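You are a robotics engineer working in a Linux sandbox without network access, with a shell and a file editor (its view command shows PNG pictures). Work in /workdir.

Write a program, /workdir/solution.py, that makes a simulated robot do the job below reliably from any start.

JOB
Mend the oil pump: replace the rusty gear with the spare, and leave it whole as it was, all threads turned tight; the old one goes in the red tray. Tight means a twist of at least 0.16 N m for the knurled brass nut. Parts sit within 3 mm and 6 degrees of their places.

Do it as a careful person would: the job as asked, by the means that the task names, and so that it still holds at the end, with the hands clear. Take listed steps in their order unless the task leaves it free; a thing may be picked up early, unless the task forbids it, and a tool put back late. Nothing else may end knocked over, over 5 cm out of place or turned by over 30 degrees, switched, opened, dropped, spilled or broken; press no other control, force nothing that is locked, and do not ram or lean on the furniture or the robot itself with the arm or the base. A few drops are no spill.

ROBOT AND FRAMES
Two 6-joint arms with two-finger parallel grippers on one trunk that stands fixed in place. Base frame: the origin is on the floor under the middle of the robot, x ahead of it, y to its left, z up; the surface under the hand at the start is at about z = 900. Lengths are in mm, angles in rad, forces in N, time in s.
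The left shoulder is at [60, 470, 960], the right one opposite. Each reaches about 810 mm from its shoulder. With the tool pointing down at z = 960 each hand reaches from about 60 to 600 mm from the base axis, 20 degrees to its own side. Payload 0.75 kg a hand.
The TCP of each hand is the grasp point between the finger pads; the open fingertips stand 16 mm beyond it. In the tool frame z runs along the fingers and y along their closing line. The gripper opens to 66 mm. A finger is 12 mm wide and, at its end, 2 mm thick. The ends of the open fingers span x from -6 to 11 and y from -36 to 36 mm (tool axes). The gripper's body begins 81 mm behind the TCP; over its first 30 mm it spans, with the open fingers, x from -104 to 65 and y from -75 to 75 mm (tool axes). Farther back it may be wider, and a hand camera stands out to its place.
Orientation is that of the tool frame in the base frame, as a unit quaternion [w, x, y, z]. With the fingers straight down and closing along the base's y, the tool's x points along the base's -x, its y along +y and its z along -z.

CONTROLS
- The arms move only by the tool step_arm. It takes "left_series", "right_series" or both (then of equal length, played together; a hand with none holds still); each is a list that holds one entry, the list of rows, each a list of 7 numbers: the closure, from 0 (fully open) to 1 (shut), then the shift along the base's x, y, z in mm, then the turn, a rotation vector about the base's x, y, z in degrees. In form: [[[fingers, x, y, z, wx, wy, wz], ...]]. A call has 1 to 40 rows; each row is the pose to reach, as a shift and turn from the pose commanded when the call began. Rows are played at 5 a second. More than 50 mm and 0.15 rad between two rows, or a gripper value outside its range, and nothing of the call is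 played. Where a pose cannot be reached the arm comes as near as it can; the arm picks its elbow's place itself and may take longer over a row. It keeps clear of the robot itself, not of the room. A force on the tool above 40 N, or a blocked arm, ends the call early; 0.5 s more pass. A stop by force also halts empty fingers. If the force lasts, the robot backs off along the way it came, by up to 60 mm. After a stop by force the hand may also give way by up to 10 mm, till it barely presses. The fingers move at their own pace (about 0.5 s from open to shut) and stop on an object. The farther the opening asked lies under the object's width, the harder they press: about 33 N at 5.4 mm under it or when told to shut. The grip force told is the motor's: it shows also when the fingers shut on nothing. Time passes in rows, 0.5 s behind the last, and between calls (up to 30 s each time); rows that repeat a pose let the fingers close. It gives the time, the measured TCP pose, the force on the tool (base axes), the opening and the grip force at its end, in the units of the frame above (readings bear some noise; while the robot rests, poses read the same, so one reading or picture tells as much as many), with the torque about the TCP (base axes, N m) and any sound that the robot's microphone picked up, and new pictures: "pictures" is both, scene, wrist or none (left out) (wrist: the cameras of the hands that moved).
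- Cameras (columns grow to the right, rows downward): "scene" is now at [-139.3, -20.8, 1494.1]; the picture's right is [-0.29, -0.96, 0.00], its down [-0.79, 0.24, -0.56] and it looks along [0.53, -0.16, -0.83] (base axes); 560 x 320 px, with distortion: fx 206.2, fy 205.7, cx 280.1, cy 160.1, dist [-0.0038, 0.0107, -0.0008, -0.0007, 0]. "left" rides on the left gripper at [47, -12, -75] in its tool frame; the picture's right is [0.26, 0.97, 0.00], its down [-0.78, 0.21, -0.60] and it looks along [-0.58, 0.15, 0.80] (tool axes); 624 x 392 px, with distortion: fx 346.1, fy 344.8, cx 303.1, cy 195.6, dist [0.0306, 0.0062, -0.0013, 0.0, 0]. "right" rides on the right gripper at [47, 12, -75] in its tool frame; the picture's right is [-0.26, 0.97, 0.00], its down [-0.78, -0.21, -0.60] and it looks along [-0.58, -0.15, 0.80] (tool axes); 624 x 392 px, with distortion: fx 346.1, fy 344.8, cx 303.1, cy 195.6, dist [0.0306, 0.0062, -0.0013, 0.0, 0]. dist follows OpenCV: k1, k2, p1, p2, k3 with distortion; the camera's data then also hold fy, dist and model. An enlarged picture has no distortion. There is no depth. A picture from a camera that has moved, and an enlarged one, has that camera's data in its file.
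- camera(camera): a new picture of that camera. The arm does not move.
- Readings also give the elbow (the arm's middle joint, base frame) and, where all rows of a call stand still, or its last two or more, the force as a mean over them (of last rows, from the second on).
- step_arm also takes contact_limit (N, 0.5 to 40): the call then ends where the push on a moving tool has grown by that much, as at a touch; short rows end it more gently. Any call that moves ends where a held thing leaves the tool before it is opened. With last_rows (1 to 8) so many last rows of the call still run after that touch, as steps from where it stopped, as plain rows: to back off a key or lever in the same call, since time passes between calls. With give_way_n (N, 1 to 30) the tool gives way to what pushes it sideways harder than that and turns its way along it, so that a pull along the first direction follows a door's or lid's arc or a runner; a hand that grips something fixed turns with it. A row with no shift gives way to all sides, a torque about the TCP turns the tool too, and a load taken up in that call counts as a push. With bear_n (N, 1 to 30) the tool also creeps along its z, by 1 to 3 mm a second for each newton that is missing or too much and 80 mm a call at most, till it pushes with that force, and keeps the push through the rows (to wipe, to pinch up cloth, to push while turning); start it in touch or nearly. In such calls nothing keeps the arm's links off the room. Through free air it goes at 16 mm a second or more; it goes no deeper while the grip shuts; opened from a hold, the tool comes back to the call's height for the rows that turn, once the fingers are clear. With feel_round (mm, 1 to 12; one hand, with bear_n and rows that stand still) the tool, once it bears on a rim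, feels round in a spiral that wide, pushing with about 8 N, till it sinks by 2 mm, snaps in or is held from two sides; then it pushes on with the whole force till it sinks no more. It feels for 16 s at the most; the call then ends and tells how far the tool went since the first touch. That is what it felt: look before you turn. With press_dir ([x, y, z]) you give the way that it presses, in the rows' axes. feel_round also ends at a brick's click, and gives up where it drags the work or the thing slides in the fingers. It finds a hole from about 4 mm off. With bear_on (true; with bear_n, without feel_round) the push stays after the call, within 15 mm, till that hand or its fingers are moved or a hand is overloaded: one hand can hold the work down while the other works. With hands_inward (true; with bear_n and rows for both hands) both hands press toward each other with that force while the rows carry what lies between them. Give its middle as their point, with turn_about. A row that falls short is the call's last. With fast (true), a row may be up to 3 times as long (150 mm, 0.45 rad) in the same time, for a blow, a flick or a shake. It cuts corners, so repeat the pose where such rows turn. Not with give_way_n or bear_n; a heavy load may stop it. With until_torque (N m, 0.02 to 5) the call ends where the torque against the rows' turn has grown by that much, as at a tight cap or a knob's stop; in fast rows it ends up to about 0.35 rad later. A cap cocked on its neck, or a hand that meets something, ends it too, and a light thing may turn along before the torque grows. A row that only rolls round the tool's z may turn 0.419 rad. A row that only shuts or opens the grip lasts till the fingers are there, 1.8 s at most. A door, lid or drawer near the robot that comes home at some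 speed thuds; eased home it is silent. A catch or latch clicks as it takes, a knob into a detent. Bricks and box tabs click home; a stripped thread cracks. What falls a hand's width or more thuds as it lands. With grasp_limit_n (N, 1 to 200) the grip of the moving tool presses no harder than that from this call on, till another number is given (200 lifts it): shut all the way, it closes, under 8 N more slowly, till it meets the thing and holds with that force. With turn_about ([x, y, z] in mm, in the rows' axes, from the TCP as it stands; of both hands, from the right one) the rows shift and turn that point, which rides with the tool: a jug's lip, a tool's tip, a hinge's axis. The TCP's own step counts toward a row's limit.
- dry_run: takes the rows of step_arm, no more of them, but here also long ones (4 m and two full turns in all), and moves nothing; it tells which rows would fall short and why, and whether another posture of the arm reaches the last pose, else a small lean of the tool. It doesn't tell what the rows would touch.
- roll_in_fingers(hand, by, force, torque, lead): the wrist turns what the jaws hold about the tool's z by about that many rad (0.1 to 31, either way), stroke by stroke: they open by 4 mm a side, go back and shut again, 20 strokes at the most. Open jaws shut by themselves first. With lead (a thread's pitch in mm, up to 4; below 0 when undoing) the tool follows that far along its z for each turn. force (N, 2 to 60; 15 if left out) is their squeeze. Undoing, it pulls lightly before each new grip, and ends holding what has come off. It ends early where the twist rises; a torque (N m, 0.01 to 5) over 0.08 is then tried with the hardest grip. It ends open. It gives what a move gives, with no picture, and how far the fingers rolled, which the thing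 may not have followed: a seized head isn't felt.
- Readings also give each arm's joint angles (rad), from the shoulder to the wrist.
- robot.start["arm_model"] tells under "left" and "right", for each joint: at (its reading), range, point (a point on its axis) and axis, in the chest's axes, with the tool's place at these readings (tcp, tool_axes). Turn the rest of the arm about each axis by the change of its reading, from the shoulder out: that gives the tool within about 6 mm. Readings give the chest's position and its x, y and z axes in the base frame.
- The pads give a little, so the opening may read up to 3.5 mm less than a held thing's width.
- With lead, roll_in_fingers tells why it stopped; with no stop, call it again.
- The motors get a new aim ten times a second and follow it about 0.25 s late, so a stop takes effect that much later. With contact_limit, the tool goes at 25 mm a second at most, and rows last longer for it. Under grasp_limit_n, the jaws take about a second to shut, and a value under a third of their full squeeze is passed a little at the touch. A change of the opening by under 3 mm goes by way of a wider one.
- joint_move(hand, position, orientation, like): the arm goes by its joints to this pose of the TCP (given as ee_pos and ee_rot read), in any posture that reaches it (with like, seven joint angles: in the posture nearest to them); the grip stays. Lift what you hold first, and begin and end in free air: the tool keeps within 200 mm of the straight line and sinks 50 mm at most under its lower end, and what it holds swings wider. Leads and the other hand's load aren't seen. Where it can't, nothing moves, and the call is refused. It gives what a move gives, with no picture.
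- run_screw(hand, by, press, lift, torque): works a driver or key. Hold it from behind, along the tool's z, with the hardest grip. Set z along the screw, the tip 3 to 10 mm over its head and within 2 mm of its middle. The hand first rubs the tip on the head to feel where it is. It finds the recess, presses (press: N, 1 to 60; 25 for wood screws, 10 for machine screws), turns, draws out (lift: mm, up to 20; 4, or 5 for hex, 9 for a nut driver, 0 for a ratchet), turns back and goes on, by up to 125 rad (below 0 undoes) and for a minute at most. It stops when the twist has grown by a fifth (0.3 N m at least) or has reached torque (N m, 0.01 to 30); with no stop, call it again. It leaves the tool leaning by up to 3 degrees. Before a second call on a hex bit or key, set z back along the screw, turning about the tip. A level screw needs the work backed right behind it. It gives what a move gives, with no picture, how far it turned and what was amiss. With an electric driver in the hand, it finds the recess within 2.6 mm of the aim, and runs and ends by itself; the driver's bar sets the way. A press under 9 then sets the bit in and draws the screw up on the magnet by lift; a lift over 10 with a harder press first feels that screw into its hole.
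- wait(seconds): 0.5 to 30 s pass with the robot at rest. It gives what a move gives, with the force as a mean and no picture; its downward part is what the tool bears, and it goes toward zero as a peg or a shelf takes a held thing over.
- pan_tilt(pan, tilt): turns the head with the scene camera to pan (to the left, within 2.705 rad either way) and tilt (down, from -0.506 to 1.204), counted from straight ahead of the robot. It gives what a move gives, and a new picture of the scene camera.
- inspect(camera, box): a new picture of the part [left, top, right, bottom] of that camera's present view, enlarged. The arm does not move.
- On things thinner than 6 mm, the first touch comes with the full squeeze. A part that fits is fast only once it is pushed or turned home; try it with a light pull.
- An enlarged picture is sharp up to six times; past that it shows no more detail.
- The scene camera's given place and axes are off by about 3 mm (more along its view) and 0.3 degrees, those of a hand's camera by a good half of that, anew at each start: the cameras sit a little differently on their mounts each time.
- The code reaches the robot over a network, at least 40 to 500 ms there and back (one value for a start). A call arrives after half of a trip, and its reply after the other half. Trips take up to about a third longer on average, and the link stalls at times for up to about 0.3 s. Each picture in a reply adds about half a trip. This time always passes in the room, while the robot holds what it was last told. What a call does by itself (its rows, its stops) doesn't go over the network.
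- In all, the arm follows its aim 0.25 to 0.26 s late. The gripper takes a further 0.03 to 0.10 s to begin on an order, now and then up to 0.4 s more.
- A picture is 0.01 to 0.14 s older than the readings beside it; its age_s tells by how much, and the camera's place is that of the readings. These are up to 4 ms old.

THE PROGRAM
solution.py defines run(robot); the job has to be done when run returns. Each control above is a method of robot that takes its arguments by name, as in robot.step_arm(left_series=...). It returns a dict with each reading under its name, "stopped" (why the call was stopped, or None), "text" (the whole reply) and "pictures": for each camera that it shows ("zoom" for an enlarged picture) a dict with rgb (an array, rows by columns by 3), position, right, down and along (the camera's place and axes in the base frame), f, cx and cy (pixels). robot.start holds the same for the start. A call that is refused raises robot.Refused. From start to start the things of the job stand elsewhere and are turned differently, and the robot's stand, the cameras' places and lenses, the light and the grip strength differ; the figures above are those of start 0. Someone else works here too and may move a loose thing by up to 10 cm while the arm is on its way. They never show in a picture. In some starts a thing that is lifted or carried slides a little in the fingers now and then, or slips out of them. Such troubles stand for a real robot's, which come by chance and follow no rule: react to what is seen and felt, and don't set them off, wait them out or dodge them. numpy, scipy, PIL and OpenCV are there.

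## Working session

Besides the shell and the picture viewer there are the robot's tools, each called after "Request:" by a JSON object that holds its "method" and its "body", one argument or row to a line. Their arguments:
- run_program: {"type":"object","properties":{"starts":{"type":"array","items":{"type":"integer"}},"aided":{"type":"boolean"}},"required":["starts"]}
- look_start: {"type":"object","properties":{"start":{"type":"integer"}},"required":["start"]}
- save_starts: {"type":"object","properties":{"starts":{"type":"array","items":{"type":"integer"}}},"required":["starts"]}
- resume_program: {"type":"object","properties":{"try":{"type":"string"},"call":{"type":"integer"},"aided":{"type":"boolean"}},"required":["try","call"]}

Start 0 reads:
t: 0.0
left_ee_pos: [268.3, 108.1, 1138.3]
left_ee_rot: [-0.004, 0.001, 1.0, 0.006]
left_wrist_force: [0.3, -0.5, 0.0]
left_torque: [0.01, 0.0, -0.03]
left_gripper_width: 66.0
left_gripper_force: 0.1
left_joint angles: [1.049, 0.279, 0.0, 0.93, 0.002, 1.946, 1.045]
left_elbow: [129.5, 349.4, 1230.3]
right_ee_pos: [256.5, -132.1, 1138.3]
right_ee_rot: [-0.003, -0.002, 1.0, -0.006]
right_wrist_force: [0.9, -0.6, -0.9]
right_torque: [-0.01, 0.03, 0.0]
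right_gripper_width: 65.7
right_gripper_force: 0.1
right_joint angles: [1.044, 0.164, 0.0, 1.094, 0.002, 1.895, 1.04]
right_elbow: [113.0, -377.8, 1247.8]
chest position: [0.1, 0.1, 960.1]
chest axes: [[1.0, 0.0, 0.0], [0.0, 1.0, 0.0], [0.0, 0.0, 1.0]]
head pan, tilt: [-0.298, 0.981]
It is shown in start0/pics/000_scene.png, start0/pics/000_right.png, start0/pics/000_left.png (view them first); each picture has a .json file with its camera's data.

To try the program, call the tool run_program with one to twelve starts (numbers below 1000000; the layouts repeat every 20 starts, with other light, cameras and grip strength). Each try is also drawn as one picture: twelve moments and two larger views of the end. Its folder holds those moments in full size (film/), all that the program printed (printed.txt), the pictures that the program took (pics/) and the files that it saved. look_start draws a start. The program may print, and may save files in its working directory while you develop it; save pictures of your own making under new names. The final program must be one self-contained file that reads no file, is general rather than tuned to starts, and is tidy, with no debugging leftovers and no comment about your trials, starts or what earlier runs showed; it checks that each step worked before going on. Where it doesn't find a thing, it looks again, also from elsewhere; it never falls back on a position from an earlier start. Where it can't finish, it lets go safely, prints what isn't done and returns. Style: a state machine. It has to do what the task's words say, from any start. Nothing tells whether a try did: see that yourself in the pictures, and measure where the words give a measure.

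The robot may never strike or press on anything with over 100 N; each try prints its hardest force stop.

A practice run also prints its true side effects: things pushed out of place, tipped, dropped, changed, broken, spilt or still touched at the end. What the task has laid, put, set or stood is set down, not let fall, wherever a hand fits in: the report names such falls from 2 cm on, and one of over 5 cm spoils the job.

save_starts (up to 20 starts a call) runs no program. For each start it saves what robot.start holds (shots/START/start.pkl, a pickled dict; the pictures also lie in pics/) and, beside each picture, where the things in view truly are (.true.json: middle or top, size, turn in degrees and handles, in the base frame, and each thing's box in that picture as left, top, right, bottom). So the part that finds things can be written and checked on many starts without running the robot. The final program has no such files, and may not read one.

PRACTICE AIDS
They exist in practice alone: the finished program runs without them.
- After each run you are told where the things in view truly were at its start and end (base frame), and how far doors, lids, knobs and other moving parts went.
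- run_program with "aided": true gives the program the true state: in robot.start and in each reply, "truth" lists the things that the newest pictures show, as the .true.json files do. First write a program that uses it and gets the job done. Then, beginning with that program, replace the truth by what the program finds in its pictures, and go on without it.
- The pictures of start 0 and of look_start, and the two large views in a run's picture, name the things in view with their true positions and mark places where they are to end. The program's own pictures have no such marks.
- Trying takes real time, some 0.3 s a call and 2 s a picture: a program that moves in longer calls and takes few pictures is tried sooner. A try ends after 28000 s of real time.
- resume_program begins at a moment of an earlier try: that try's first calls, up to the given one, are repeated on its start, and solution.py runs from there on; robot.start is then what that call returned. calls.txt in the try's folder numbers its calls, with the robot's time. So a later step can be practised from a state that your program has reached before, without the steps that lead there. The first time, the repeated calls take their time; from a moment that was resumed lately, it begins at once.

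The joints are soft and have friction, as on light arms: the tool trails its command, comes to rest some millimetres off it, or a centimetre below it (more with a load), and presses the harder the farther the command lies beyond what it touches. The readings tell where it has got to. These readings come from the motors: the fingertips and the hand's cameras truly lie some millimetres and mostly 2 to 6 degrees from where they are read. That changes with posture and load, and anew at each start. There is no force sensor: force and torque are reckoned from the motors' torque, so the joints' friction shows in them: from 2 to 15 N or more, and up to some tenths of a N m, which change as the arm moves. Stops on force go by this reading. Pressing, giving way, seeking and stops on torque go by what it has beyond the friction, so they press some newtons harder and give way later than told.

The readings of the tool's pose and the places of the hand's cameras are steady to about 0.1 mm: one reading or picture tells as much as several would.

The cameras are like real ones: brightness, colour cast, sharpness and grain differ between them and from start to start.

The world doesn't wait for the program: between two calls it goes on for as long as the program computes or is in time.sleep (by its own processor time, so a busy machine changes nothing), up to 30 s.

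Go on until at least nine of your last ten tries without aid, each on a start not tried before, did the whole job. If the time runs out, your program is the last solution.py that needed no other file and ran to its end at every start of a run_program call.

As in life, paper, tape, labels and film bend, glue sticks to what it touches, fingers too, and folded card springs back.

```bash
cd /workdir; ls -laR . | head -50; cat start0/pics/*.json; nproc; python3 --version
```

```text
.:
total 16
drwxr-xr-x  4 agent agent 4096 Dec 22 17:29 .
drwxr-xr-x 22 root  root  4096 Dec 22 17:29 ..
drwxr-xr-x  2 agent agent 4096 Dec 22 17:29 pics
drwxr-xr-x  3 agent agent 4096 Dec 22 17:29 start0

./pics:
total 8
drwxr-xr-x 2 agent agent 4096 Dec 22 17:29 .
drwxr-xr-x 4 agent agent 4096 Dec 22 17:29 ..

./start0:
total 12
drwxr-xr-x 3 agent agent 4096 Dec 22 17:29 .
drwxr-xr-x 4 agent agent 4096 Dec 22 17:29 ..
drwxr-xr-x 2 agent agent 4096 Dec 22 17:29 pics

./start0/pics:
total 888
drwxr-xr-x 2 agent agent   4096 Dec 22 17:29 .
drwxr-xr-x 3 agent agent   4096 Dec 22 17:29 ..
-rw-r--r-- 1 agent agent    267 Jan  1  1970 000_left.json
-rw-r--r-- 1 agent agent 300263 Jan  1  1970 000_left.png
-rw-r--r-- 1 agent agent    274 Jan  1  1970 000_right.json
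-rw-r--r-- 1 agent agent 320578 Jan  1  1970 000_right.png
-rw-r--r-- 1 agent agent    277 Jan  1  1970 000_scene.json
-rw-r--r-- 1 agent agent 261063 Jan  1  1970 000_scene.png
{"position": [221.0, 94.3, 1215.0], "right": [-0.2549, 0.9669, 0.0138], "down": [0.7811, 0.1974, 0.5924], "along": [0.57, 0.1618, -0.8055], "f": 346.1, "cx": 303.1, "cy": 195.6, "fy": 344.8, "dist": [0.0306, 0.0062, -0.0013, 0.0, 0], "model": "radial", "age_s": 0.09}{"position": [210.1, -118.7, 1214.5], "right": [0.2527, 0.9674, -0.0135], "down": [0.7814, -0.1958, 0.5926], "along": [0.5707, -0.1602, -0.8054], "f": 346.1, "cx": 303.1, "cy": 195.6, "fy": 344.8, "dist": [0.0306, 0.0062, -0.0013, 0.0, 0], "model": "radial", "age_s": 0.112}{"position": [-139.3, -20.8, 1494.1], "right": [-0.2938, -0.9559, 0.0], "down": [-0.7942, 0.2441, -0.5565], "along": [0.532, -0.1635, -0.8308], "f": 206.2, "cx": 280.1, "cy": 160.1, "fy": 205.7, "dist": [-0.0038, 0.0107, -0.0008, -0.0007, 0], "model": "radial", "age_s": 0.105}2
Python 3.13.15
```

View /workdir/start0/pics/000_scene.png

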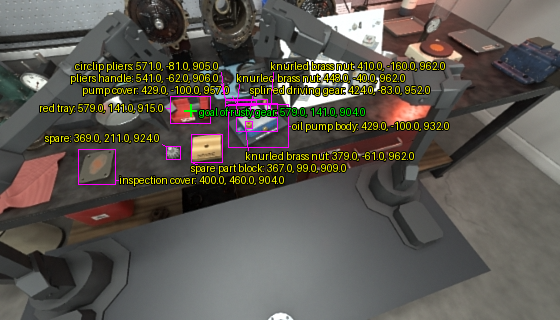

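View /workdir/start0/pics/000_right.png

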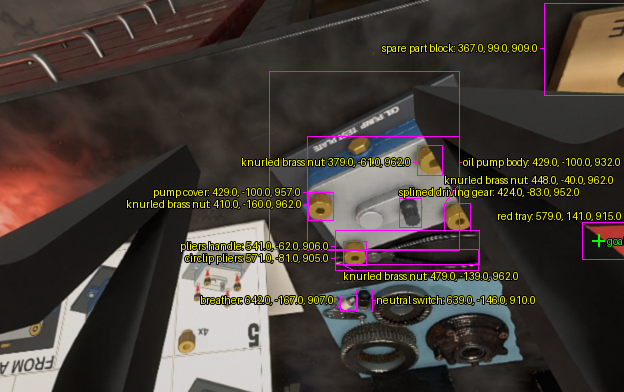

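View /workdir/start0/pics/000_left.png

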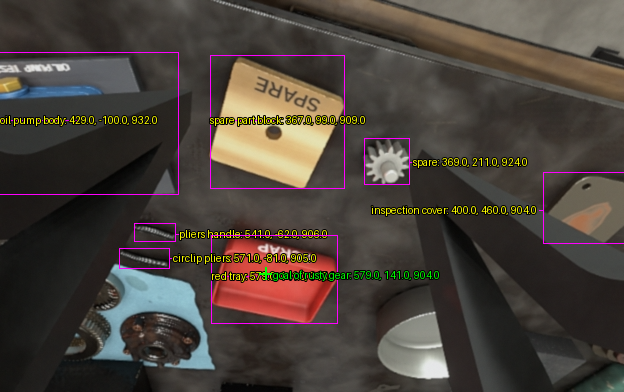

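Request:
{"method": "save_starts", "body": {
  "starts": [0,1,2,3,4,5,6,7,8,9,10,11,12,13,14,15,16,17,18,19]
}}

```text
shots/0: start.pkl, pics/000_scene.true.json, pics/000_right.true.json, pics/000_left.true.json
shots/1: start.pkl, pics/000_scene.true.json, pics/000_right.true.json, pics/000_left.true.json
shots/2: start.pkl, pics/000_scene.true.json, pics/000_right.true.json, pics/000_left.true.json
shots/3: start.pkl, pics/000_scene.true.json, pics/000_right.true.json, pics/000_left.true.json
shots/4: start.pkl, pics/000_scene.true.json, pics/000_right.true.json, pics/000_left.true.json
shots/5: start.pkl, pics/000_scene.true.json, pics/000_right.true.json, pics/000_left.true.json
shots/6: start.pkl, pics/000_scene.true.json, pics/000_right.true.json, pics/000_left.true.json
shots/7: start.pkl, pics/000_scene.true.json, pics/000_right.true.json, pics/000_left.true.json
shots/8: start.pkl, pics/000_scene.true.json, pics/000_right.true.json, pics/000_left.true.json
shots/9: start.pkl, pics/000_scene.true.json, pics/000_right.true.json, pics/000_left.true.json
shots/10: start.pkl, pics/000_scene.true.json, pics/000_right.true.json, pics/000_left.true.json
shots/11: start.pkl, pics/000_scene.true.json, pics/000_right.true.json, pics/000_left.true.json
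shots/12: start.pkl, pics/000_scene.true.json, pics/000_right.true.json, pics/000_left.true.json
shots/13: start.pkl, pics/000_scene.true.json, pics/000_right.true.json, pics/000_left.true.json
shots/14: start.pkl, pics/000_scene.true.json, pics/000_right.true.json, pics/000_left.true.json
shots/15: start.pkl, pics/000_scene.true.json, pics/000_right.true.json, pics/000_left.true.json
shots/16: start.pkl, pics/000_scene.true.json, pics/000_right.true.json, pics/000_left.true.json
shots/17: start.pkl, pics/000_scene.true.json, pics/000_right.true.json, pics/000_left.true.json
shots/18: start.pkl, pics/000_scene.true.json, pics/000_right.true.json, pics/000_left.true.json
shots/19: start.pkl, pics/000_scene.true.json, pics/000_right.true.json, pics/000_left.true.json
```

Request:
{"method": "look_start", "body": {
  "start": 1
}}

```text
t: 0.0
left_ee_pos: [272.2, 100.0, 1159.1]
left_ee_rot: [-0.003, 0.002, 1.0, 0.006]
left_wrist_force: [-0.6, 0.3, -0.2]
left_torque: [0.0, -0.02, 0.03]
left_gripper_width: 66.2
left_gripper_force: 0.1
left_joint angles: [1.051, 0.372, 0.0, 0.71, 0.0, 2.075, 1.047]
left_elbow: [140.0, 329.3, 1217.8]
right_ee_pos: [241.0, -667.0, 1134.2]
right_ee_rot: [-0.007, 0.0, 1.0, 0.007]
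right_wrist_force: [-0.6, -0.1, -0.1]
right_torque: [-0.01, -0.02, 0.0]
right_gripper_width: 66.2
right_gripper_force: 0.1
right_joint angles: [-0.827, -0.264, 0.0, 1.602, -0.002, 1.822, -0.827]
right_elbow: [49.4, -454.1, 1265.9]
chest position: [0.1, 0.2, 960.0]
chest axes: [[1.0, 0.0, 0.0], [0.0, 1.0, 0.0], [0.0, 0.0, 1.0]]
head pan, tilt: [-0.112, 0.822]
pictures: runs/002_start1/pics/000_scene.png, runs/002_start1/pics/000_right.png, runs/002_start1/pics/000_left.png
```

```bash
cd /workdir; ls shots/0 shots/0/pics; cat shots/0/pics/000_scene.true.json; echo; python3 -c "
import pickle,pprint
d=pickle.load(open('shots/0/start.pkl','rb'))
for k,v in d.items():
    if k=='pictures':
        for n,p in v.items(): print(n,{a:(b.shape if a=='rgb' else b) for a,b in p.items()})
    else: print(k,':',v)
"; pip list 2>/dev/null
```

```text
shots/0:
pics
start.pkl

shots/0/pics:
000_left.json
000_left.png
000_left.true.json
000_right.json
000_right.png
000_right.true.json
000_scene.json
000_scene.png
000_scene.true.json
{"time_s": 0.0, "things": [{"name": "oil pump body", "centre": [429.0, -100.0, 932.0], "size": [190.0, 140.0, 64.0], "yaw": -73.0, "tilt": 0, "foot_top_z": [900.0, 964.0], "box": [228, 104, 288, 147]}, {"name": "splined driving gear", "centre": [424.0, -83.0, 952.0], "size": [41.0, 41.0, 71.0], "yaw": -73.0, "tilt": 0, "foot_top_z": [917.0, 988.0], "box": [250, 109, 254, 116]}, {"name": "spare", "centre": [369.0, 211.0, 924.0], "size": [41.0, 41.0, 48.0], "yaw": 132.0, "tilt": 0, "foot_top_z": [900.0, 948.0], "box": [166, 146, 180, 159]}, {"name": "pump cover", "centre": [429.0, -100.0, 957.0], "size": [130.0, 98.0, 23.0], "yaw": -73.0, "tilt": 0, "foot_top_z": [946.0, 969.0], "box": [236, 103, 277, 131]}, {"name": "knurled brass nut", "centre": [379.0, -61.0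, 962.0], "size": [22.0, 21.0, 19.0], "yaw": -73.0, "tilt": 0, "foot_top_z": [953.0, 972.0], "box": [245, 121, 252, 128]}, {"name": "knurled brass nut", "centre": [448.0, -40.0, 962.0], "size": [22.0, 21.0, 19.0], "yaw": -73.0, "tilt": 0, "foot_top_z": [953.0, 972.0], "box": [236, 109, 242, 117]}, {"name": "knurled brass nut", "centre": [410.0, -160.0, 962.0], "size": [22.0, 21.0, 19.0], "yaw": -73.0, "tilt": 0, "foot_top_z": [953.0, 972.0], "box": [270, 110, 277, 117]}, {"name": "knurled brass nut", "centre": [479.0, -139.0, 962.0], "size": [22.0, 21.0, 19.0], "yaw": -73.0, "tilt": 0, "foot_top_z": [953.0, 972.0]}, {"name": "red tray", "top": [579.0, 141.0, 904.0], "size": [126.0, 96.0], "yaw": -94.0}, {"name": "spare part block", "centre": [367.0, 99.0, 909.0], "size": [100.0, 100.0, 18.0], "yaw": -97.0, "tilt": 0, "foot_top_z": [900.0, 918.0], "box": [191, 134, 222, 162]}, {"name": "pliers handle", "centre": [541.0, -62.0, 906.0], "moves": "turns", "axis": [0.0, 0.0, -1.0], "pivot": [553.0, -121.0, 905.0], "now": -0.0, "shut_open": [0.0, 14.0], "box": [225, 99, 267, 112]}, {"name": "red tray", "centre": [579.0, 141.0, 915.0], "size": [140.0, 110.0, 30.0], "yaw": -94.0, "tilt": 0, "foot_top_z": [900.0, 930.0], "box": [170, 96, 210, 123]}, {"name": "circlip pliers", "centre": [571.0, -81.0, 905.0], "size": [180.0, 54.0, 14.0], "yaw": -90.0, "tilt": 0, "foot_top_z": [898.0, 912.0], "box": [225, 100, 256, 105]}, {"name": "neutral switch", "centre": [639.0, -146.0, 910.0], "size": [18.0, 21.0, 39.0], "yaw": -135.0, "tilt": 90, "foot_top_z": [900.0, 919.0]}, {"name": "inspection cover", "centre": [400.0, 460.0, 904.0], "size": [90.0, 120.0, 8.0], "yaw": -90.0, "tilt": 0, "foot_top_z": [900.0, 908.0], "box": [78, 149, 115, 184]}, {"name": "breather", "centre": [642.0, -167.0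, 907.0], "size": [14.0, 14.0, 26.0], "yaw": 37.0, "tilt": 90, "foot_top_z": [898.0, 916.0]}]}
stopped : None
text : t: 0.0
left_ee_pos: [268.3, 108.1, 1138.3]
left_ee_rot: [-0.004, 0.001, 1.0, 0.006]
left_wrist_force: [0.3, -0.5, 0.0]
left_torque: [0.01, 0.0, -0.03]
left_gripper_width: 66.0
left_gripper_force: 0.1
left_joint angles: [1.049, 0.279, 0.0, 0.93, 0.002, 1.946, 1.045]
left_elbow: [129.5, 349.4, 1230.3]
right_ee_pos: [256.5, -132.1, 1138.3]
right_ee_rot: [-0.003, -0.002, 1.0, -0.006]
right_wrist_force: [0.9, -0.6, -0.9]
right_torque: [-0.01, 0.03, 0.0]
right_gripper_width: 65.7
right_gripper_force: 0.1
right_joint angles: [1.044, 0.164, 0.0, 1.094, 0.002, 1.895, 1.04]
right_elbow: [113.0, -377.8, 1247.8]
chest position: [0.1, 0.1, 960.1]
chest axes: [[1.0, 0.0, 0.0], [0.0, 1.0, 0.0], [0.0, 0.0, 1.0]]
head pan, tilt: [-0.298, 0.981]
t : 0.0
left_ee_pos : [268.3, 108.1, 1138.3]
left_ee_rot : [-0.004, 0.001, 1.0, 0.006]
left_wrist_force : [0.3, -0.5, 0.0]
left_torque : [0.01, 0.0, -0.03]
left_gripper_width : 66.0
left_gripper_force : 0.1
left_joint angles : [1.049, 0.279, 0.0, 0.93, 0.002, 1.946, 1.045]
left_elbow : [129.5, 349.4, 1230.3]
right_ee_pos : [256.5, -132.1, 1138.3]
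right_ee_rot : [-0.003, -0.002, 1.0, -0.006]
right_wrist_force : [0.9, -0.6, -0.9]
right_torque : [-0.01, 0.03, 0.0]
right_gripper_width : 65.7
right_gripper_force : 0.1
right_joint angles : [1.044, 0.164, 0.0, 1.094, 0.002, 1.895, 1.04]
right_elbow : [113.0, -377.8, 1247.8]
chest position : [0.1, 0.1, 960.1]
chest axes : [[1.0, 0.0, 0.0], [0.0, 1.0, 0.0], [0.0, 0.0, 1.0]]
head pan, tilt : [-0.298, 0.981]
scene {'position': array([-139.3,  -20.8, 1494.1]), 'right': array([-0.2938, -0.9559,  0.    ]), 'down': array([-0.7942,  0.2441, -0.5565]), 'along': array([ 0.532 , -0.1635, -0.8308]), 'f': 206.2, 'cx': 280.1, 'cy': 160.1, 'fy': 205.7, 'dist': array([-0.0038,  0.0107, -0.0008, -0.0007,  0.    ]), 'model': 'radial', 'age_s': 0.105, 'rgb': (320, 560, 3)}
right {'position': array([ 210.1, -118.7, 1214.5]), 'right': array([ 0.2527,  0.9674, -0.0135]), 'down': array([ 0.7814, -0.1958,  0.5926]), 'along': array([ 0.5707, -0.1602, -0.8054]), 'f': 346.1, 'cx': 303.1, 'cy': 195.6, 'fy': 344.8, 'dist': array([ 0.0306,  0.0062, -0.0013,  0.    ,  0.    ]), 'model': 'radial', 'age_s': 0.112, 'rgb': (392, 624, 3)}
left {'position': array([ 221. ,   94.3, 1215. ]), 'right': array([-0.2549,  0.9669,  0.0138]), 'down': array([0.7811, 0.1974, 0.5924]), 'along': array([ 0.57  ,  0.1618, -0.8055]), 'f': 346.1, 'cx': 303.1, 'cy': 195.6, 'fy': 344.8, 'dist': array([ 0.0306,  0.0062, -0.0013,  0.    ,  0.    ]), 'model': 'radial', 'age_s': 0.09, 'rgb': (392, 624, 3)}
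arm_model : {'left': {'at': [1.04824, 0.27925, 0.0, 0.93026, 0.00105, 1.94674, 1.04615], 'range': [[-3.05433, 3.05433], [-1.81514, 1.22173], [0.0, 0.0], [0.03491, 3.10669], [-3.05433, 3.05433], [-1.8326, 2.19911], [-3.05433, 3.05433]], 'point': [[60.0, 470.0, -48.1], [60.0, 470.0, 0.0], [60.0, 470.0, 0.0], [129.8, 348.7, 272.0], [223.2, 186.6, 342.7], [269.9, 105.5, 378.0], [269.0, 106.8, 273.3]], 'axis': [[0.0, 0.0, -1.0], [0.8666, 0.499, 0.0], [0.0, 0.0, 0.0], [0.8666, 0.499, 0.0], [-0.4668, 0.8106, -0.3535], [0.8668, 0.4987, -0.0011], [0.0082, -0.0122, 0.9999]], 'slides': [False, False, False, False, False, False, False], 'tcp': [268.3, 108.0, 178.3], 'tool_axes': [[-1.0, 0.0018, 0.0075], [0.0019, 0.9999, 0.0122], [-0.0074, 0.0122, -0.9999]]}, 'right': {'at': [1.04353, 0.16441, 0.0, 1.09502, 0.0014, 1.89613, 1.04039], 'range': [[-3.05433, 3.05433], [-1.81514, 1.22173], [0.0, 0.0], [0.03491, 3.10669], [-3.05433, 3.05433], [-1.8326, 2.19911], [-3.05433, 3.05433]], 'point': [[60.0, -470.0, -48.0], [60.0, -470.0, 0.0], [60.0, -470.0, 0.0], [114.3, -376.8, 286.2], [210.1, -212.3, 347.5], [258.0, -130.0, 378.1], [257.1, -131.2, 273.4]], 'axis': [[0.0, 0.0, 1.0], [-0.8642, 0.5032, 0.0], [0.0, 0.0, 0.0], [-0.8642, 0.5032, 0.0], [0.479, 0.8226, 0.3063], [-0.8644, 0.5028, 0.0012], [-0.0081, -0.0115, -0.9999]], 'slides': [False, False, False, False, False, False, False], 'tcp': [256.4, -132.3, 178.4], 'tool_axes': [[-1.0, -0.0028, 0.0074], [-0.0029, 0.9999, -0.0115], [-0.0073, -0.0115, -0.9999]]}}
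```

View /workdir/runs/002_start1/pics/000_scene.png

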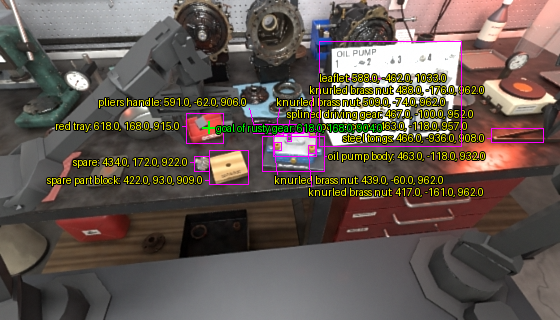

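```bash
cd /workdir; cat > tab.py <<'E'
import json,pickle,glob
for s in range(20):
    th={}
    for c in ['scene','left','right']:
        for t in json.load(open(f'shots/{s}/pics/000_{c}.true.json'))['things']:
            k=(t['name'],tuple(t.get('centre',t.get('top'))))
            th[k]=t
    d=pickle.load(open(f'shots/{s}/start.pkl','rb'))
    print('==',s,d['left_ee_pos'],d['right_ee_pos'],d['head pan, tilt'],d['pictures']['scene']['position'])
    for k,t in sorted(th.items()):
        if 'nut' in k[0] or 'top' in t or 'handle' in k[0]: continue
        print('   ',k[0],k[1],t.get('size'),t.get('yaw'),t.get('tilt'))
E
python3 tab.py; python3 -c "
import numpy,scipy,cv2,PIL;print(numpy.__version__,scipy.__version__,cv2.__version__,PIL.__version__)"
```

```text
== 0 [268.3, 108.1, 1138.3] [256.5, -132.1, 1138.3] [-0.298, 0.981] [-139.3  -20.8 1494.1]
    breather (642.0, -167.0, 907.0) [14.0, 14.0, 26.0] 37.0 90
    circlip pliers (571.0, -81.0, 905.0) [180.0, 54.0, 14.0] -90.0 0
    inspection cover (400.0, 460.0, 904.0) [90.0, 120.0, 8.0] -90.0 0
    neutral switch (639.0, -146.0, 910.0) [18.0, 21.0, 39.0] -135.0 90
    oil pump body (429.0, -100.0, 932.0) [190.0, 140.0, 64.0] -73.0 0
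    pump cover (429.0, -100.0, 957.0) [130.0, 98.0, 23.0] -73.0 0
    red tray (579.0, 141.0, 915.0) [140.0, 110.0, 30.0] -94.0 0
    spare (369.0, 211.0, 924.0) [41.0, 41.0, 48.0] 132.0 0
    spare part block (367.0, 99.0, 909.0) [100.0, 100.0, 18.0] -97.0 0
    splined driving gear (424.0, -83.0, 952.0) [41.0, 41.0, 71.0] -73.0 0
== 1 [272.2, 100.0, 1159.1] [241.0, -667.0, 1134.2] [-0.112, 0.822] [-127.9   -8.8 1506.1]
    leaflet (588.0, -462.0, 1033.0) [420.0, 193.0, 265.0] -88.0 0
    oil pump body (463.0, -118.0, 932.0) [190.0, 140.0, 64.0] -102.0 0
    pump cover (463.0, -118.0, 957.0) [130.0, 98.0, 23.0] -102.0 0
    red tray (618.0, 168.0, 915.0) [140.0, 110.0, 30.0] -73.0 0
    spare (434.0, 172.0, 922.0) [41.0, 41.0, 48.0] -100.0 40
    spare part block (422.0, 93.0, 909.0) [100.0, 100.0, 18.0] -76.0 0
    splined driving gear (467.0, -100.0, 952.0) [41.0, 41.0, 71.0] -102.0 0
    steel tongs (466.0, -936.0, 908.0) [274.0, 44.0, 16.0] -90.0 0
== 2 [272.9, 96.1, 1138.0] [239.4, -668.5, 1133.3] [0.271, 0.745] [-126.9   22.1 1512.3]
    circlip pliers (571.0, -81.0, 905.0) [180.0, 54.0, 14.0] -90.0 0
    leaflet (550.0, -447.0, 1033.0) [420.0, 193.0, 265.0] -92.0 0
    oil pump body (421.0, -118.0, 932.0) [190.0, 140.0, 64.0] -86.0 0
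    pump cover (421.0, -118.0, 957.0) [130.0, 98.0, 23.0] -86.0 0
    red tray (580.0, 150.0, 915.0) [140.0, 110.0, 30.0] -108.0 0
    spare (361.0, 205.0, 924.0) [41.0, 41.0, 48.0] -103.0 0
    spare part block (353.0, 107.0, 909.0) [100.0, 100.0, 18.0] -85.0 0
    splined driving gear (420.0, -100.0, 952.0) [41.0, 41.0, 71.0] -86.0 0
    steel tongs (416.0, -936.0, 908.0) [274.0, 44.0, 16.0] -90.0 0
== 3 [278.1, 77.6, 1138.1] [290.7, -201.4, 1139.3] [0.108, 0.756] [-124.8    8.8 1511.5]
    breather (592.0, -217.0, 907.0) [14.0, 14.0, 26.0] 37.0 90
    circlip pliers (521.0, -131.0, 905.0) [180.0, 54.0, 14.0] -90.0 0
    neutral switch (589.0, -196.0, 910.0) [18.0, 21.0, 39.0] -135.0 90
    oil pump body (362.0, -137.0, 932.0) [190.0, 140.0, 64.0] -112.0 0
    pump cover (362.0, -137.0, 957.0) [130.0, 98.0, 23.0] -112.0 0
    red tray (510.0, 83.0, 915.0) [140.0, 110.0, 30.0] -92.0 0
    spare (396.0, 144.0, 924.0) [41.0, 41.0, 48.0] -142.0 0
    spare part block (335.0, 50.0, 909.0) [100.0, 100.0, 18.0] -90.0 0
    splined driving gear (369.0, -120.0, 952.0) [41.0, 41.0, 71.0] -112.0 0
    washer (590.0, -238.0, 901.0) [16.0, 16.0, 2.0] -90.0 0
== 4 [274.3, 92.9, 1138.1] [302.7, -183.5, 1159.8] [0.073, 0.915] [-132.5    5.6 1499. ]
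    circlip pliers (571.0, 19.0, 905.0) [180.0, 54.0, 14.0] -90.0 0
    leaflet (569.0, -342.0, 1033.0) [420.0, 193.0, 265.0] -90.0 0
    oil pump body (370.0, -130.0, 932.0) [190.0, 140.0, 64.0] -89.0 0
    pump cover (370.0, -130.0, 957.0) [130.0, 98.0, 23.0] -89.0 0
    red tray (548.0, 217.0, 915.0) [140.0, 110.0, 30.0] -82.0 0
    spare (332.0, 94.0, 924.0) [41.0, 41.0, 48.0] -134.0 0
    spare part block (372.0, 232.0, 909.0) [100.0, 100.0, 18.0] -94.0 0
    splined driving gear (369.0, -112.0, 952.0) [41.0, 41.0, 71.0] -89.0 0
    washer (640.0, -88.0, 901.0) [16.0, 16.0, 2.0] -90.0 0
== 5 [267.0, 111.3, 1138.1] [276.7, -83.5, 1138.3] [-0.082, 0.838] [-128.5   -6.4 1504.9]
    breather (592.0, -117.0, 907.0) [14.0, 14.0, 26.0] 37.0 90
    circlip pliers (521.0, -31.0, 905.0) [180.0, 54.0, 14.0] -90.0 0
    neutral switch (589.0, -96.0, 910.0) [18.0, 21.0, 39.0] -135.0 90
    oil pump body (334.0, -28.0, 932.0) [190.0, 140.0, 64.0] -104.0 0
    pump cover (334.0, -28.0, 957.0) [130.0, 98.0, 23.0] -104.0 0
    red tray (507.0, 184.0, 915.0) [140.0, 110.0, 30.0] -76.0 0
    spare (471.0, 51.0, 924.0) [41.0, 41.0, 48.0] -155.0 0
    spare part block (332.0, 187.0, 909.0) [100.0, 100.0, 18.0] -82.0 0
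    splined driving gear (339.0, -10.0, 952.0) [41.0, 41.0, 71.0] -104.0 0
    washer (590.0, -138.0, 901.0) [16.0, 16.0, 2.0] -90.0 0
== 6 [309.5, 171.7, 1138.8] [276.6, -82.9, 1137.6] [0.047, 0.853] [-129.1    3.6 1503.6]
    breather (642.0, -117.0, 907.0) [14.0, 14.0, 26.0] 37.0 90
    circlip pliers (571.0, -31.0, 905.0) [180.0, 54.0, 14.0] -90.0 0
    inspection cover (400.0, 510.0, 904.0) [90.0, 120.0, 8.0] -90.0 0
    neutral switch (639.0, -96.0, 910.0) [18.0, 21.0, 39.0] -135.0 90
    oil pump body (389.0, -52.0, 932.0) [190.0, 140.0, 64.0] -100.0 0
    pump cover (389.0, -52.0, 957.0) [130.0, 98.0, 23.0] -100.0 0
    red tray (546.0, 160.0, 915.0) [140.0, 110.0, 30.0] -85.0 0
    spare (405.0, 281.0, 924.0) [41.0, 41.0, 48.0] 151.0 0
    spare part block (361.0, 139.0, 909.0) [100.0, 100.0, 18.0] -85.0 0
    splined driving gear (392.0, -34.0, 952.0) [41.0, 41.0, 71.0] -100.0 0
== 7 [271.2, 99.6, 1138.7] [244.2, -663.4, 1133.7] [-0.147, 0.932] [-134.1  -10.8 1497.6]
    leaflet (592.0, -472.0, 1033.0) [420.0, 193.0, 265.0] -92.0 0
    oil pump body (453.0, -101.0, 932.0) [190.0, 140.0, 64.0] -72.0 0
    pump cover (453.0, -101.0, 957.0) [130.0, 98.0, 23.0] -72.0 0
    red tray (636.0, 142.0, 915.0) [140.0, 110.0, 30.0] -102.0 0
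    spare (472.0, 195.0, 924.0) [41.0, 41.0, 48.0] 172.0 0
    spare part block (449.0, 82.0, 909.0) [100.0, 100.0, 18.0] -96.0 0
    splined driving gear (447.0, -84.0, 952.0) [41.0, 41.0, 71.0] -72.0 0
    steel tongs (465.0, -936.0, 908.0) [274.0, 44.0, 16.0] -90.0 0
== 8 [397.3, 470.4, 1134.8] [297.8, -191.1, 1138.9] [0.199, 0.782] [-127.1   16.2 1509.2]
    circlip pliers (521.0, -131.0, 905.0) [180.0, 54.0, 14.0] -90.0 0
    dial gauge (645.0, 510.0, 1005.0) [120.0, 170.0, 210.0] -90.0 0
    gauge lifter (630.0, 491.0, 1011.0) None None None
    gauge needle (602.0, 517.0, 1063.0) None None None
    inspection cover (350.0, 410.0, 904.0) [90.0, 120.0, 8.0] -90.0 0
    oil pump body (338.0, -126.0, 932.0) [190.0, 140.0, 64.0] -102.0 0
    pump cover (338.0, -126.0, 957.0) [130.0, 98.0, 23.0] -102.0 0
    soak pan (565.0, 335.0, 925.0) [170.0, 166.0, 50.0] -90.0 0
    spare (464.0, -27.0, 924.0) [41.0, 41.0, 48.0] 174.0 0
    splined driving gear (341.0, -108.0, 952.0) [41.0, 41.0, 71.0] -102.0 0
== 9 [277.6, 80.8, 1138.5] [226.6, -678.5, 1131.7] [-0.239, 0.73] [-125.7  -19.8 1513.7]
    inspection cover (450.0, 410.0, 904.0) [90.0, 120.0, 8.0] -90.0 0
    leaflet (605.0, -497.0, 1033.0) [420.0, 193.0, 265.0] -91.0 0
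    oil pump body (455.0, -123.0, 932.0) [190.0, 140.0, 64.0] -86.0 0
    pump cover (455.0, -123.0, 957.0) [130.0, 98.0, 23.0] -86.0 0
    red tray (601.0, 124.0, 915.0) [140.0, 110.0, 30.0] -81.0 0
    spare (357.0, 44.0, 924.0) [41.0, 41.0, 48.0] 114.0 0
    spare part block (453.0, 46.0, 909.0) [100.0, 100.0, 18.0] -92.0 0
    splined driving gear (454.0, -105.0, 952.0) [41.0, 41.0, 71.0] -86.0 0
    steel tongs (465.0, -986.0, 908.0) [274.0, 44.0, 16.0] -90.0 0
== 10 [397.2, 470.1, 1134.5] [298.9, -188.8, 1139.2] [-0.328, 0.951] [-138.2  -23.3 1496.2]
    dial gauge (645.0, 510.0, 1005.0) [120.0, 170.0, 210.0] -90.0 0
    gauge lifter (630.0, 491.0, 1011.0) None None None
    gauge needle (602.0, 517.0, 1063.0) None None None
    inspection cover (350.0, 410.0, 904.0) [90.0, 120.0, 8.0] -90.0 0
    oil pump body (369.0, -147.0, 932.0) [190.0, 140.0, 64.0] -72.0 0
    pump cover (369.0, -147.0, 957.0) [130.0, 98.0, 23.0] -72.0 0
    soak pan (565.0, 335.0, 925.0) [170.0, 166.0, 50.0] -90.0 0
    spare (382.0, 165.0, 924.0) [41.0, 41.0, 48.0] 140.0 0
    spare part block (308.0, 53.0, 909.0) [100.0, 100.0, 18.0] -99.0 0
    splined driving gear (363.0, -130.0, 952.0) [41.0, 41.0, 71.0] -72.0 0
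== 11 [300.5, 470.1, 1159.7] [254.7, -137.6, 1163.0] [-0.127, 0.873] [-130.7   -9.8 1502.1]
    circlip pliers (571.0, -81.0, 905.0) [180.0, 54.0, 14.0] -90.0 0
    gauge lifter (680.0, 541.0, 1011.0) None None None
    inspection cover (400.0, 460.0, 904.0) [90.0, 120.0, 8.0] -90.0 0
    leaflet (543.0, -439.0, 1033.0) [420.0, 193.0, 265.0] -89.0 0
    oil pump body (443.0, -92.0, 932.0) [190.0, 140.0, 64.0] -81.0 0
    pump cover (443.0, -92.0, 957.0) [130.0, 98.0, 23.0] -81.0 0
    soak pan (615.0, 385.0, 925.0) [170.0, 166.0, 50.0] -90.0 0
    spare (290.0, -131.0, 924.0) [41.0, 41.0, 48.0] -157.0 0
    spare part block (414.0, 129.0, 909.0) [100.0, 100.0, 18.0] -98.0 0
    splined driving gear (440.0, -75.0, 952.0) [41.0, 41.0, 71.0] -81.0 0
== 12 [277.4, 82.2, 1138.1] [307.9, -173.2, 1138.9] [-0.365, 0.86] [-134.5  -27.7 1503.1]
    breather (642.0, -167.0, 907.0) [14.0, 14.0, 26.0] 37.0 90
    circlip pliers (571.0, -81.0, 905.0) [180.0, 54.0, 14.0] -90.0 0
    neutral switch (639.0, -146.0, 910.0) [18.0, 21.0, 39.0] -135.0 90
    oil pump body (376.0, -130.0, 932.0) [190.0, 140.0, 64.0] -83.0 0
    pump cover (376.0, -130.0, 957.0) [130.0, 98.0, 23.0] -83.0 0
    red tray (552.0, 113.0, 915.0) [140.0, 110.0, 30.0] -89.0 0
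    spare (511.0, -37.0, 924.0) [41.0, 41.0, 48.0] 48.0 0
    spare part block (373.0, 129.0, 909.0) [100.0, 100.0, 18.0] -75.0 0
    splined driving gear (374.0, -112.0, 952.0) [41.0, 41.0, 71.0] -83.0 0
    washer (640.0, -188.0, 901.0) [16.0, 16.0, 2.0] -90.0 0
== 13 [261.8, 123.0, 1138.8] [277.1, -81.9, 1137.6] [-0.054, 0.731] [-122.7   -4.6 1512.8]
    circlip pliers (571.0, 19.0, 905.0) [180.0, 54.0, 14.0] -90.0 0
    leaflet (556.0, -367.0, 1033.0) [420.0, 193.0, 265.0] -90.0 0
    neutral switch (639.0, -46.0, 910.0) [18.0, 21.0, 39.0] -135.0 90
    oil pump body (366.0, -34.0, 932.0) [190.0, 140.0, 64.0] -88.0 0
    pump cover (366.0, -34.0, 957.0) [130.0, 98.0, 23.0] -88.0 0
    red tray (589.0, 249.0, 915.0) [140.0, 110.0, 30.0] -114.0 0
    spare (493.0, -27.0, 924.0) [41.0, 41.0, 48.0] -179.0 0
    spare part block (421.0, 203.0, 909.0) [100.0, 100.0, 18.0] -61.0 0
    splined driving gear (365.0, -16.0, 952.0) [41.0, 41.0, 71.0] -88.0 0
    washer (640.0, -88.0, 901.0) [16.0, 16.0, 2.0] -90.0 0
== 14 [397.0, 470.8, 1134.3] [299.5, -189.3, 1138.7] [-0.286, 0.869] [-132.9  -21.8 1502.4]
    circlip pliers (521.0, -131.0, 905.0) [180.0, 54.0, 14.0] -90.0 0
    dial gauge (645.0, 510.0, 1005.0) [120.0, 170.0, 210.0] -90.0 0
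    gauge lifter (630.0, 491.0, 1011.0) None None None
    gauge needle (602.0, 517.0, 1063.0) None None None
    inspection cover (350.0, 410.0, 904.0) [90.0, 120.0, 8.0] -90.0 0
    oil pump body (351.0, -158.0, 932.0) [190.0, 140.0, 64.0] -103.0 0
    pump cover (351.0, -158.0, 957.0) [130.0, 98.0, 23.0] -103.0 0
    soak pan (565.0, 335.0, 925.0) [170.0, 166.0, 50.0] -90.0 0
    spare (260.0, 63.0, 924.0) [41.0, 41.0, 48.0] -126.0 0
    splined driving gear (355.0, -140.0, 952.0) [41.0, 41.0, 71.0] -103.0 0
== 15 [275.0, 90.4, 1138.0] [287.9, -205.7, 1138.8] [0.103, 0.976] [-136.2    7.3 1494.5]
    circlip pliers (571.0, -81.0, 905.0) [180.0, 54.0, 14.0] -90.0 0
    leaflet (556.0, -463.0, 1033.0) [420.0, 193.0, 265.0] -90.0 0
    neutral switch (639.0, -146.0, 910.0) [18.0, 21.0, 39.0] -135.0 90
    oil pump body (414.0, -124.0, 932.0) [190.0, 140.0, 64.0] -83.0 0
    pump cover (414.0, -124.0, 957.0) [130.0, 98.0, 23.0] -83.0 0
    red tray (577.0, 155.0, 915.0) [140.0, 110.0, 30.0] -111.0 0
    spare (482.0, 27.0, 924.0) [41.0, 41.0, 48.0] -175.0 0
    spare part block (354.0, 103.0, 909.0) [100.0, 100.0, 18.0] -82.0 0
    splined driving gear (412.0, -106.0, 952.0) [41.0, 41.0, 71.0] -83.0 0
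    washer (640.0, -188.0, 901.0) [16.0, 16.0, 2.0] -90.0 0
== 16 [267.9, 108.5, 1138.4] [267.4, -109.6, 1138.7] [-0.131, 0.784] [-126.3  -10.6 1509.1]
    circlip pliers (621.0, 19.0, 905.0) [180.0, 54.0, 14.0] -90.0 0
    oil pump body (416.0, -92.0, 932.0) [190.0, 140.0, 64.0] -88.0 0
    pump cover (416.0, -92.0, 957.0) [130.0, 98.0, 23.0] -88.0 0
    red tray (593.0, 251.0, 915.0) [140.0, 110.0, 30.0] -95.0 0
    spare (487.0, 72.0, 924.0) [41.0, 41.0, 48.0] 82.0 0
    spare part block (413.0, 224.0, 909.0) [100.0, 100.0, 18.0] -80.0 0
    splined driving gear (415.0, -74.0, 952.0) [41.0, 41.0, 71.0] -88.0 0
== 17 [268.8, 106.6, 1138.4] [236.5, -670.8, 1132.2] [-0.148, 0.675] [-122.   -12.6 1518.2]
    circlip pliers (571.0, -81.0, 905.0) [180.0, 54.0, 14.0] -90.0 0
    inspection cover (400.0, 460.0, 904.0) [90.0, 120.0, 8.0] -90.0 0
    leaflet (560.0, -464.0, 1033.0) [420.0, 193.0, 265.0] -87.0 0
    oil pump body (420.0, -128.0, 932.0) [190.0, 140.0, 64.0] -84.0 0
    pump cover (420.0, -128.0, 957.0) [130.0, 98.0, 23.0] -84.0 0
    red tray (589.0, 163.0, 915.0) [140.0, 110.0, 30.0] -63.0 0
    spare (341.0, 199.0, 924.0) [41.0, 41.0, 48.0] 28.0 0
    spare part block (410.0, 66.0, 909.0) [100.0, 100.0, 18.0] -105.0 0
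    splined driving gear (418.0, -110.0, 952.0) [41.0, 41.0, 71.0] -84.0 0
    steel tongs (416.0, -936.0, 908.0) [274.0, 44.0, 16.0] -90.0 0
== 18 [275.4, 87.7, 1138.3] [309.0, -171.5, 1138.5] [0.044, 0.789] [-126.     3.5 1508.7]
    breather (642.0, -167.0, 907.0) [14.0, 14.0, 26.0] 37.0 90
    circlip pliers (571.0, -81.0, 905.0) [180.0, 54.0, 14.0] -90.0 0
    neutral switch (639.0, -146.0, 910.0) [18.0, 21.0, 39.0] -135.0 90
    oil pump body (446.0, -97.0, 932.0) [190.0, 140.0, 64.0] -82.0 0
    pump cover (446.0, -97.0, 957.0) [130.0, 98.0, 23.0] -82.0 0
    red tray (572.0, 161.0, 915.0) [140.0, 110.0, 30.0] -81.0 0
    spare (435.0, 209.0, 924.0) [41.0, 41.0, 48.0] 111.0 0
    spare part block (357.0, 93.0, 909.0) [100.0, 100.0, 18.0] -93.0 0
    splined driving gear (444.0, -79.0, 952.0) [41.0, 41.0, 71.0] -82.0 0
    washer (640.0, -188.0, 901.0) [16.0, 16.0, 2.0] -90.0 0
== 19 [283.0, 60.3, 1138.1] [225.9, -679.7, 1133.0] [-0.309, 0.85] [-132.6  -23.8 1503.8]
    circlip pliers (621.0, -81.0, 905.0) [180.0, 54.0, 14.0] -90.0 0
    leaflet (593.0, -459.0, 1033.0) [420.0, 193.0, 265.0] -91.0 0
    oil pump body (445.0, -127.0, 932.0) [190.0, 140.0, 64.0] -81.0 0
    pump cover (445.0, -127.0, 957.0) [130.0, 98.0, 23.0] -81.0 0
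    red tray (625.0, 149.0, 915.0) [140.0, 110.0, 30.0] -111.0 0
    spare (368.0, 40.0, 922.0) [41.0, 41.0, 48.0] 129.0 40
    spare part block (438.0, 84.0, 909.0) [100.0, 100.0, 18.0] -84.0 0
    splined driving gear (442.0, -109.0, 952.0) [41.0, 41.0, 71.0] -81.0 0
    steel tongs (465.0, -936.0, 908.0) [274.0, 44.0, 16.0] -90.0 0
2.3.5 1.16.1 4.12.0 12.3.0
```

```bash
cd /workdir; mkdir -p v; python3 -c "
import pickle,numpy as np,cv2
for g in range(2):
  ims=[pickle.load(open(f'shots/{s}/start.pkl','rb'))['pictures']['scene']['rgb'] for s in range(g*10,g*10+10)]
  ims+= [ims[0]*0]*2
  m=np.vstack([np.hstack(ims[i*3:i*3+3]) for i in range(4)])
  cv2.imwrite(f'v/sc{g}.png',m[:,:,::-1])
"
```

```text
(no output)
```

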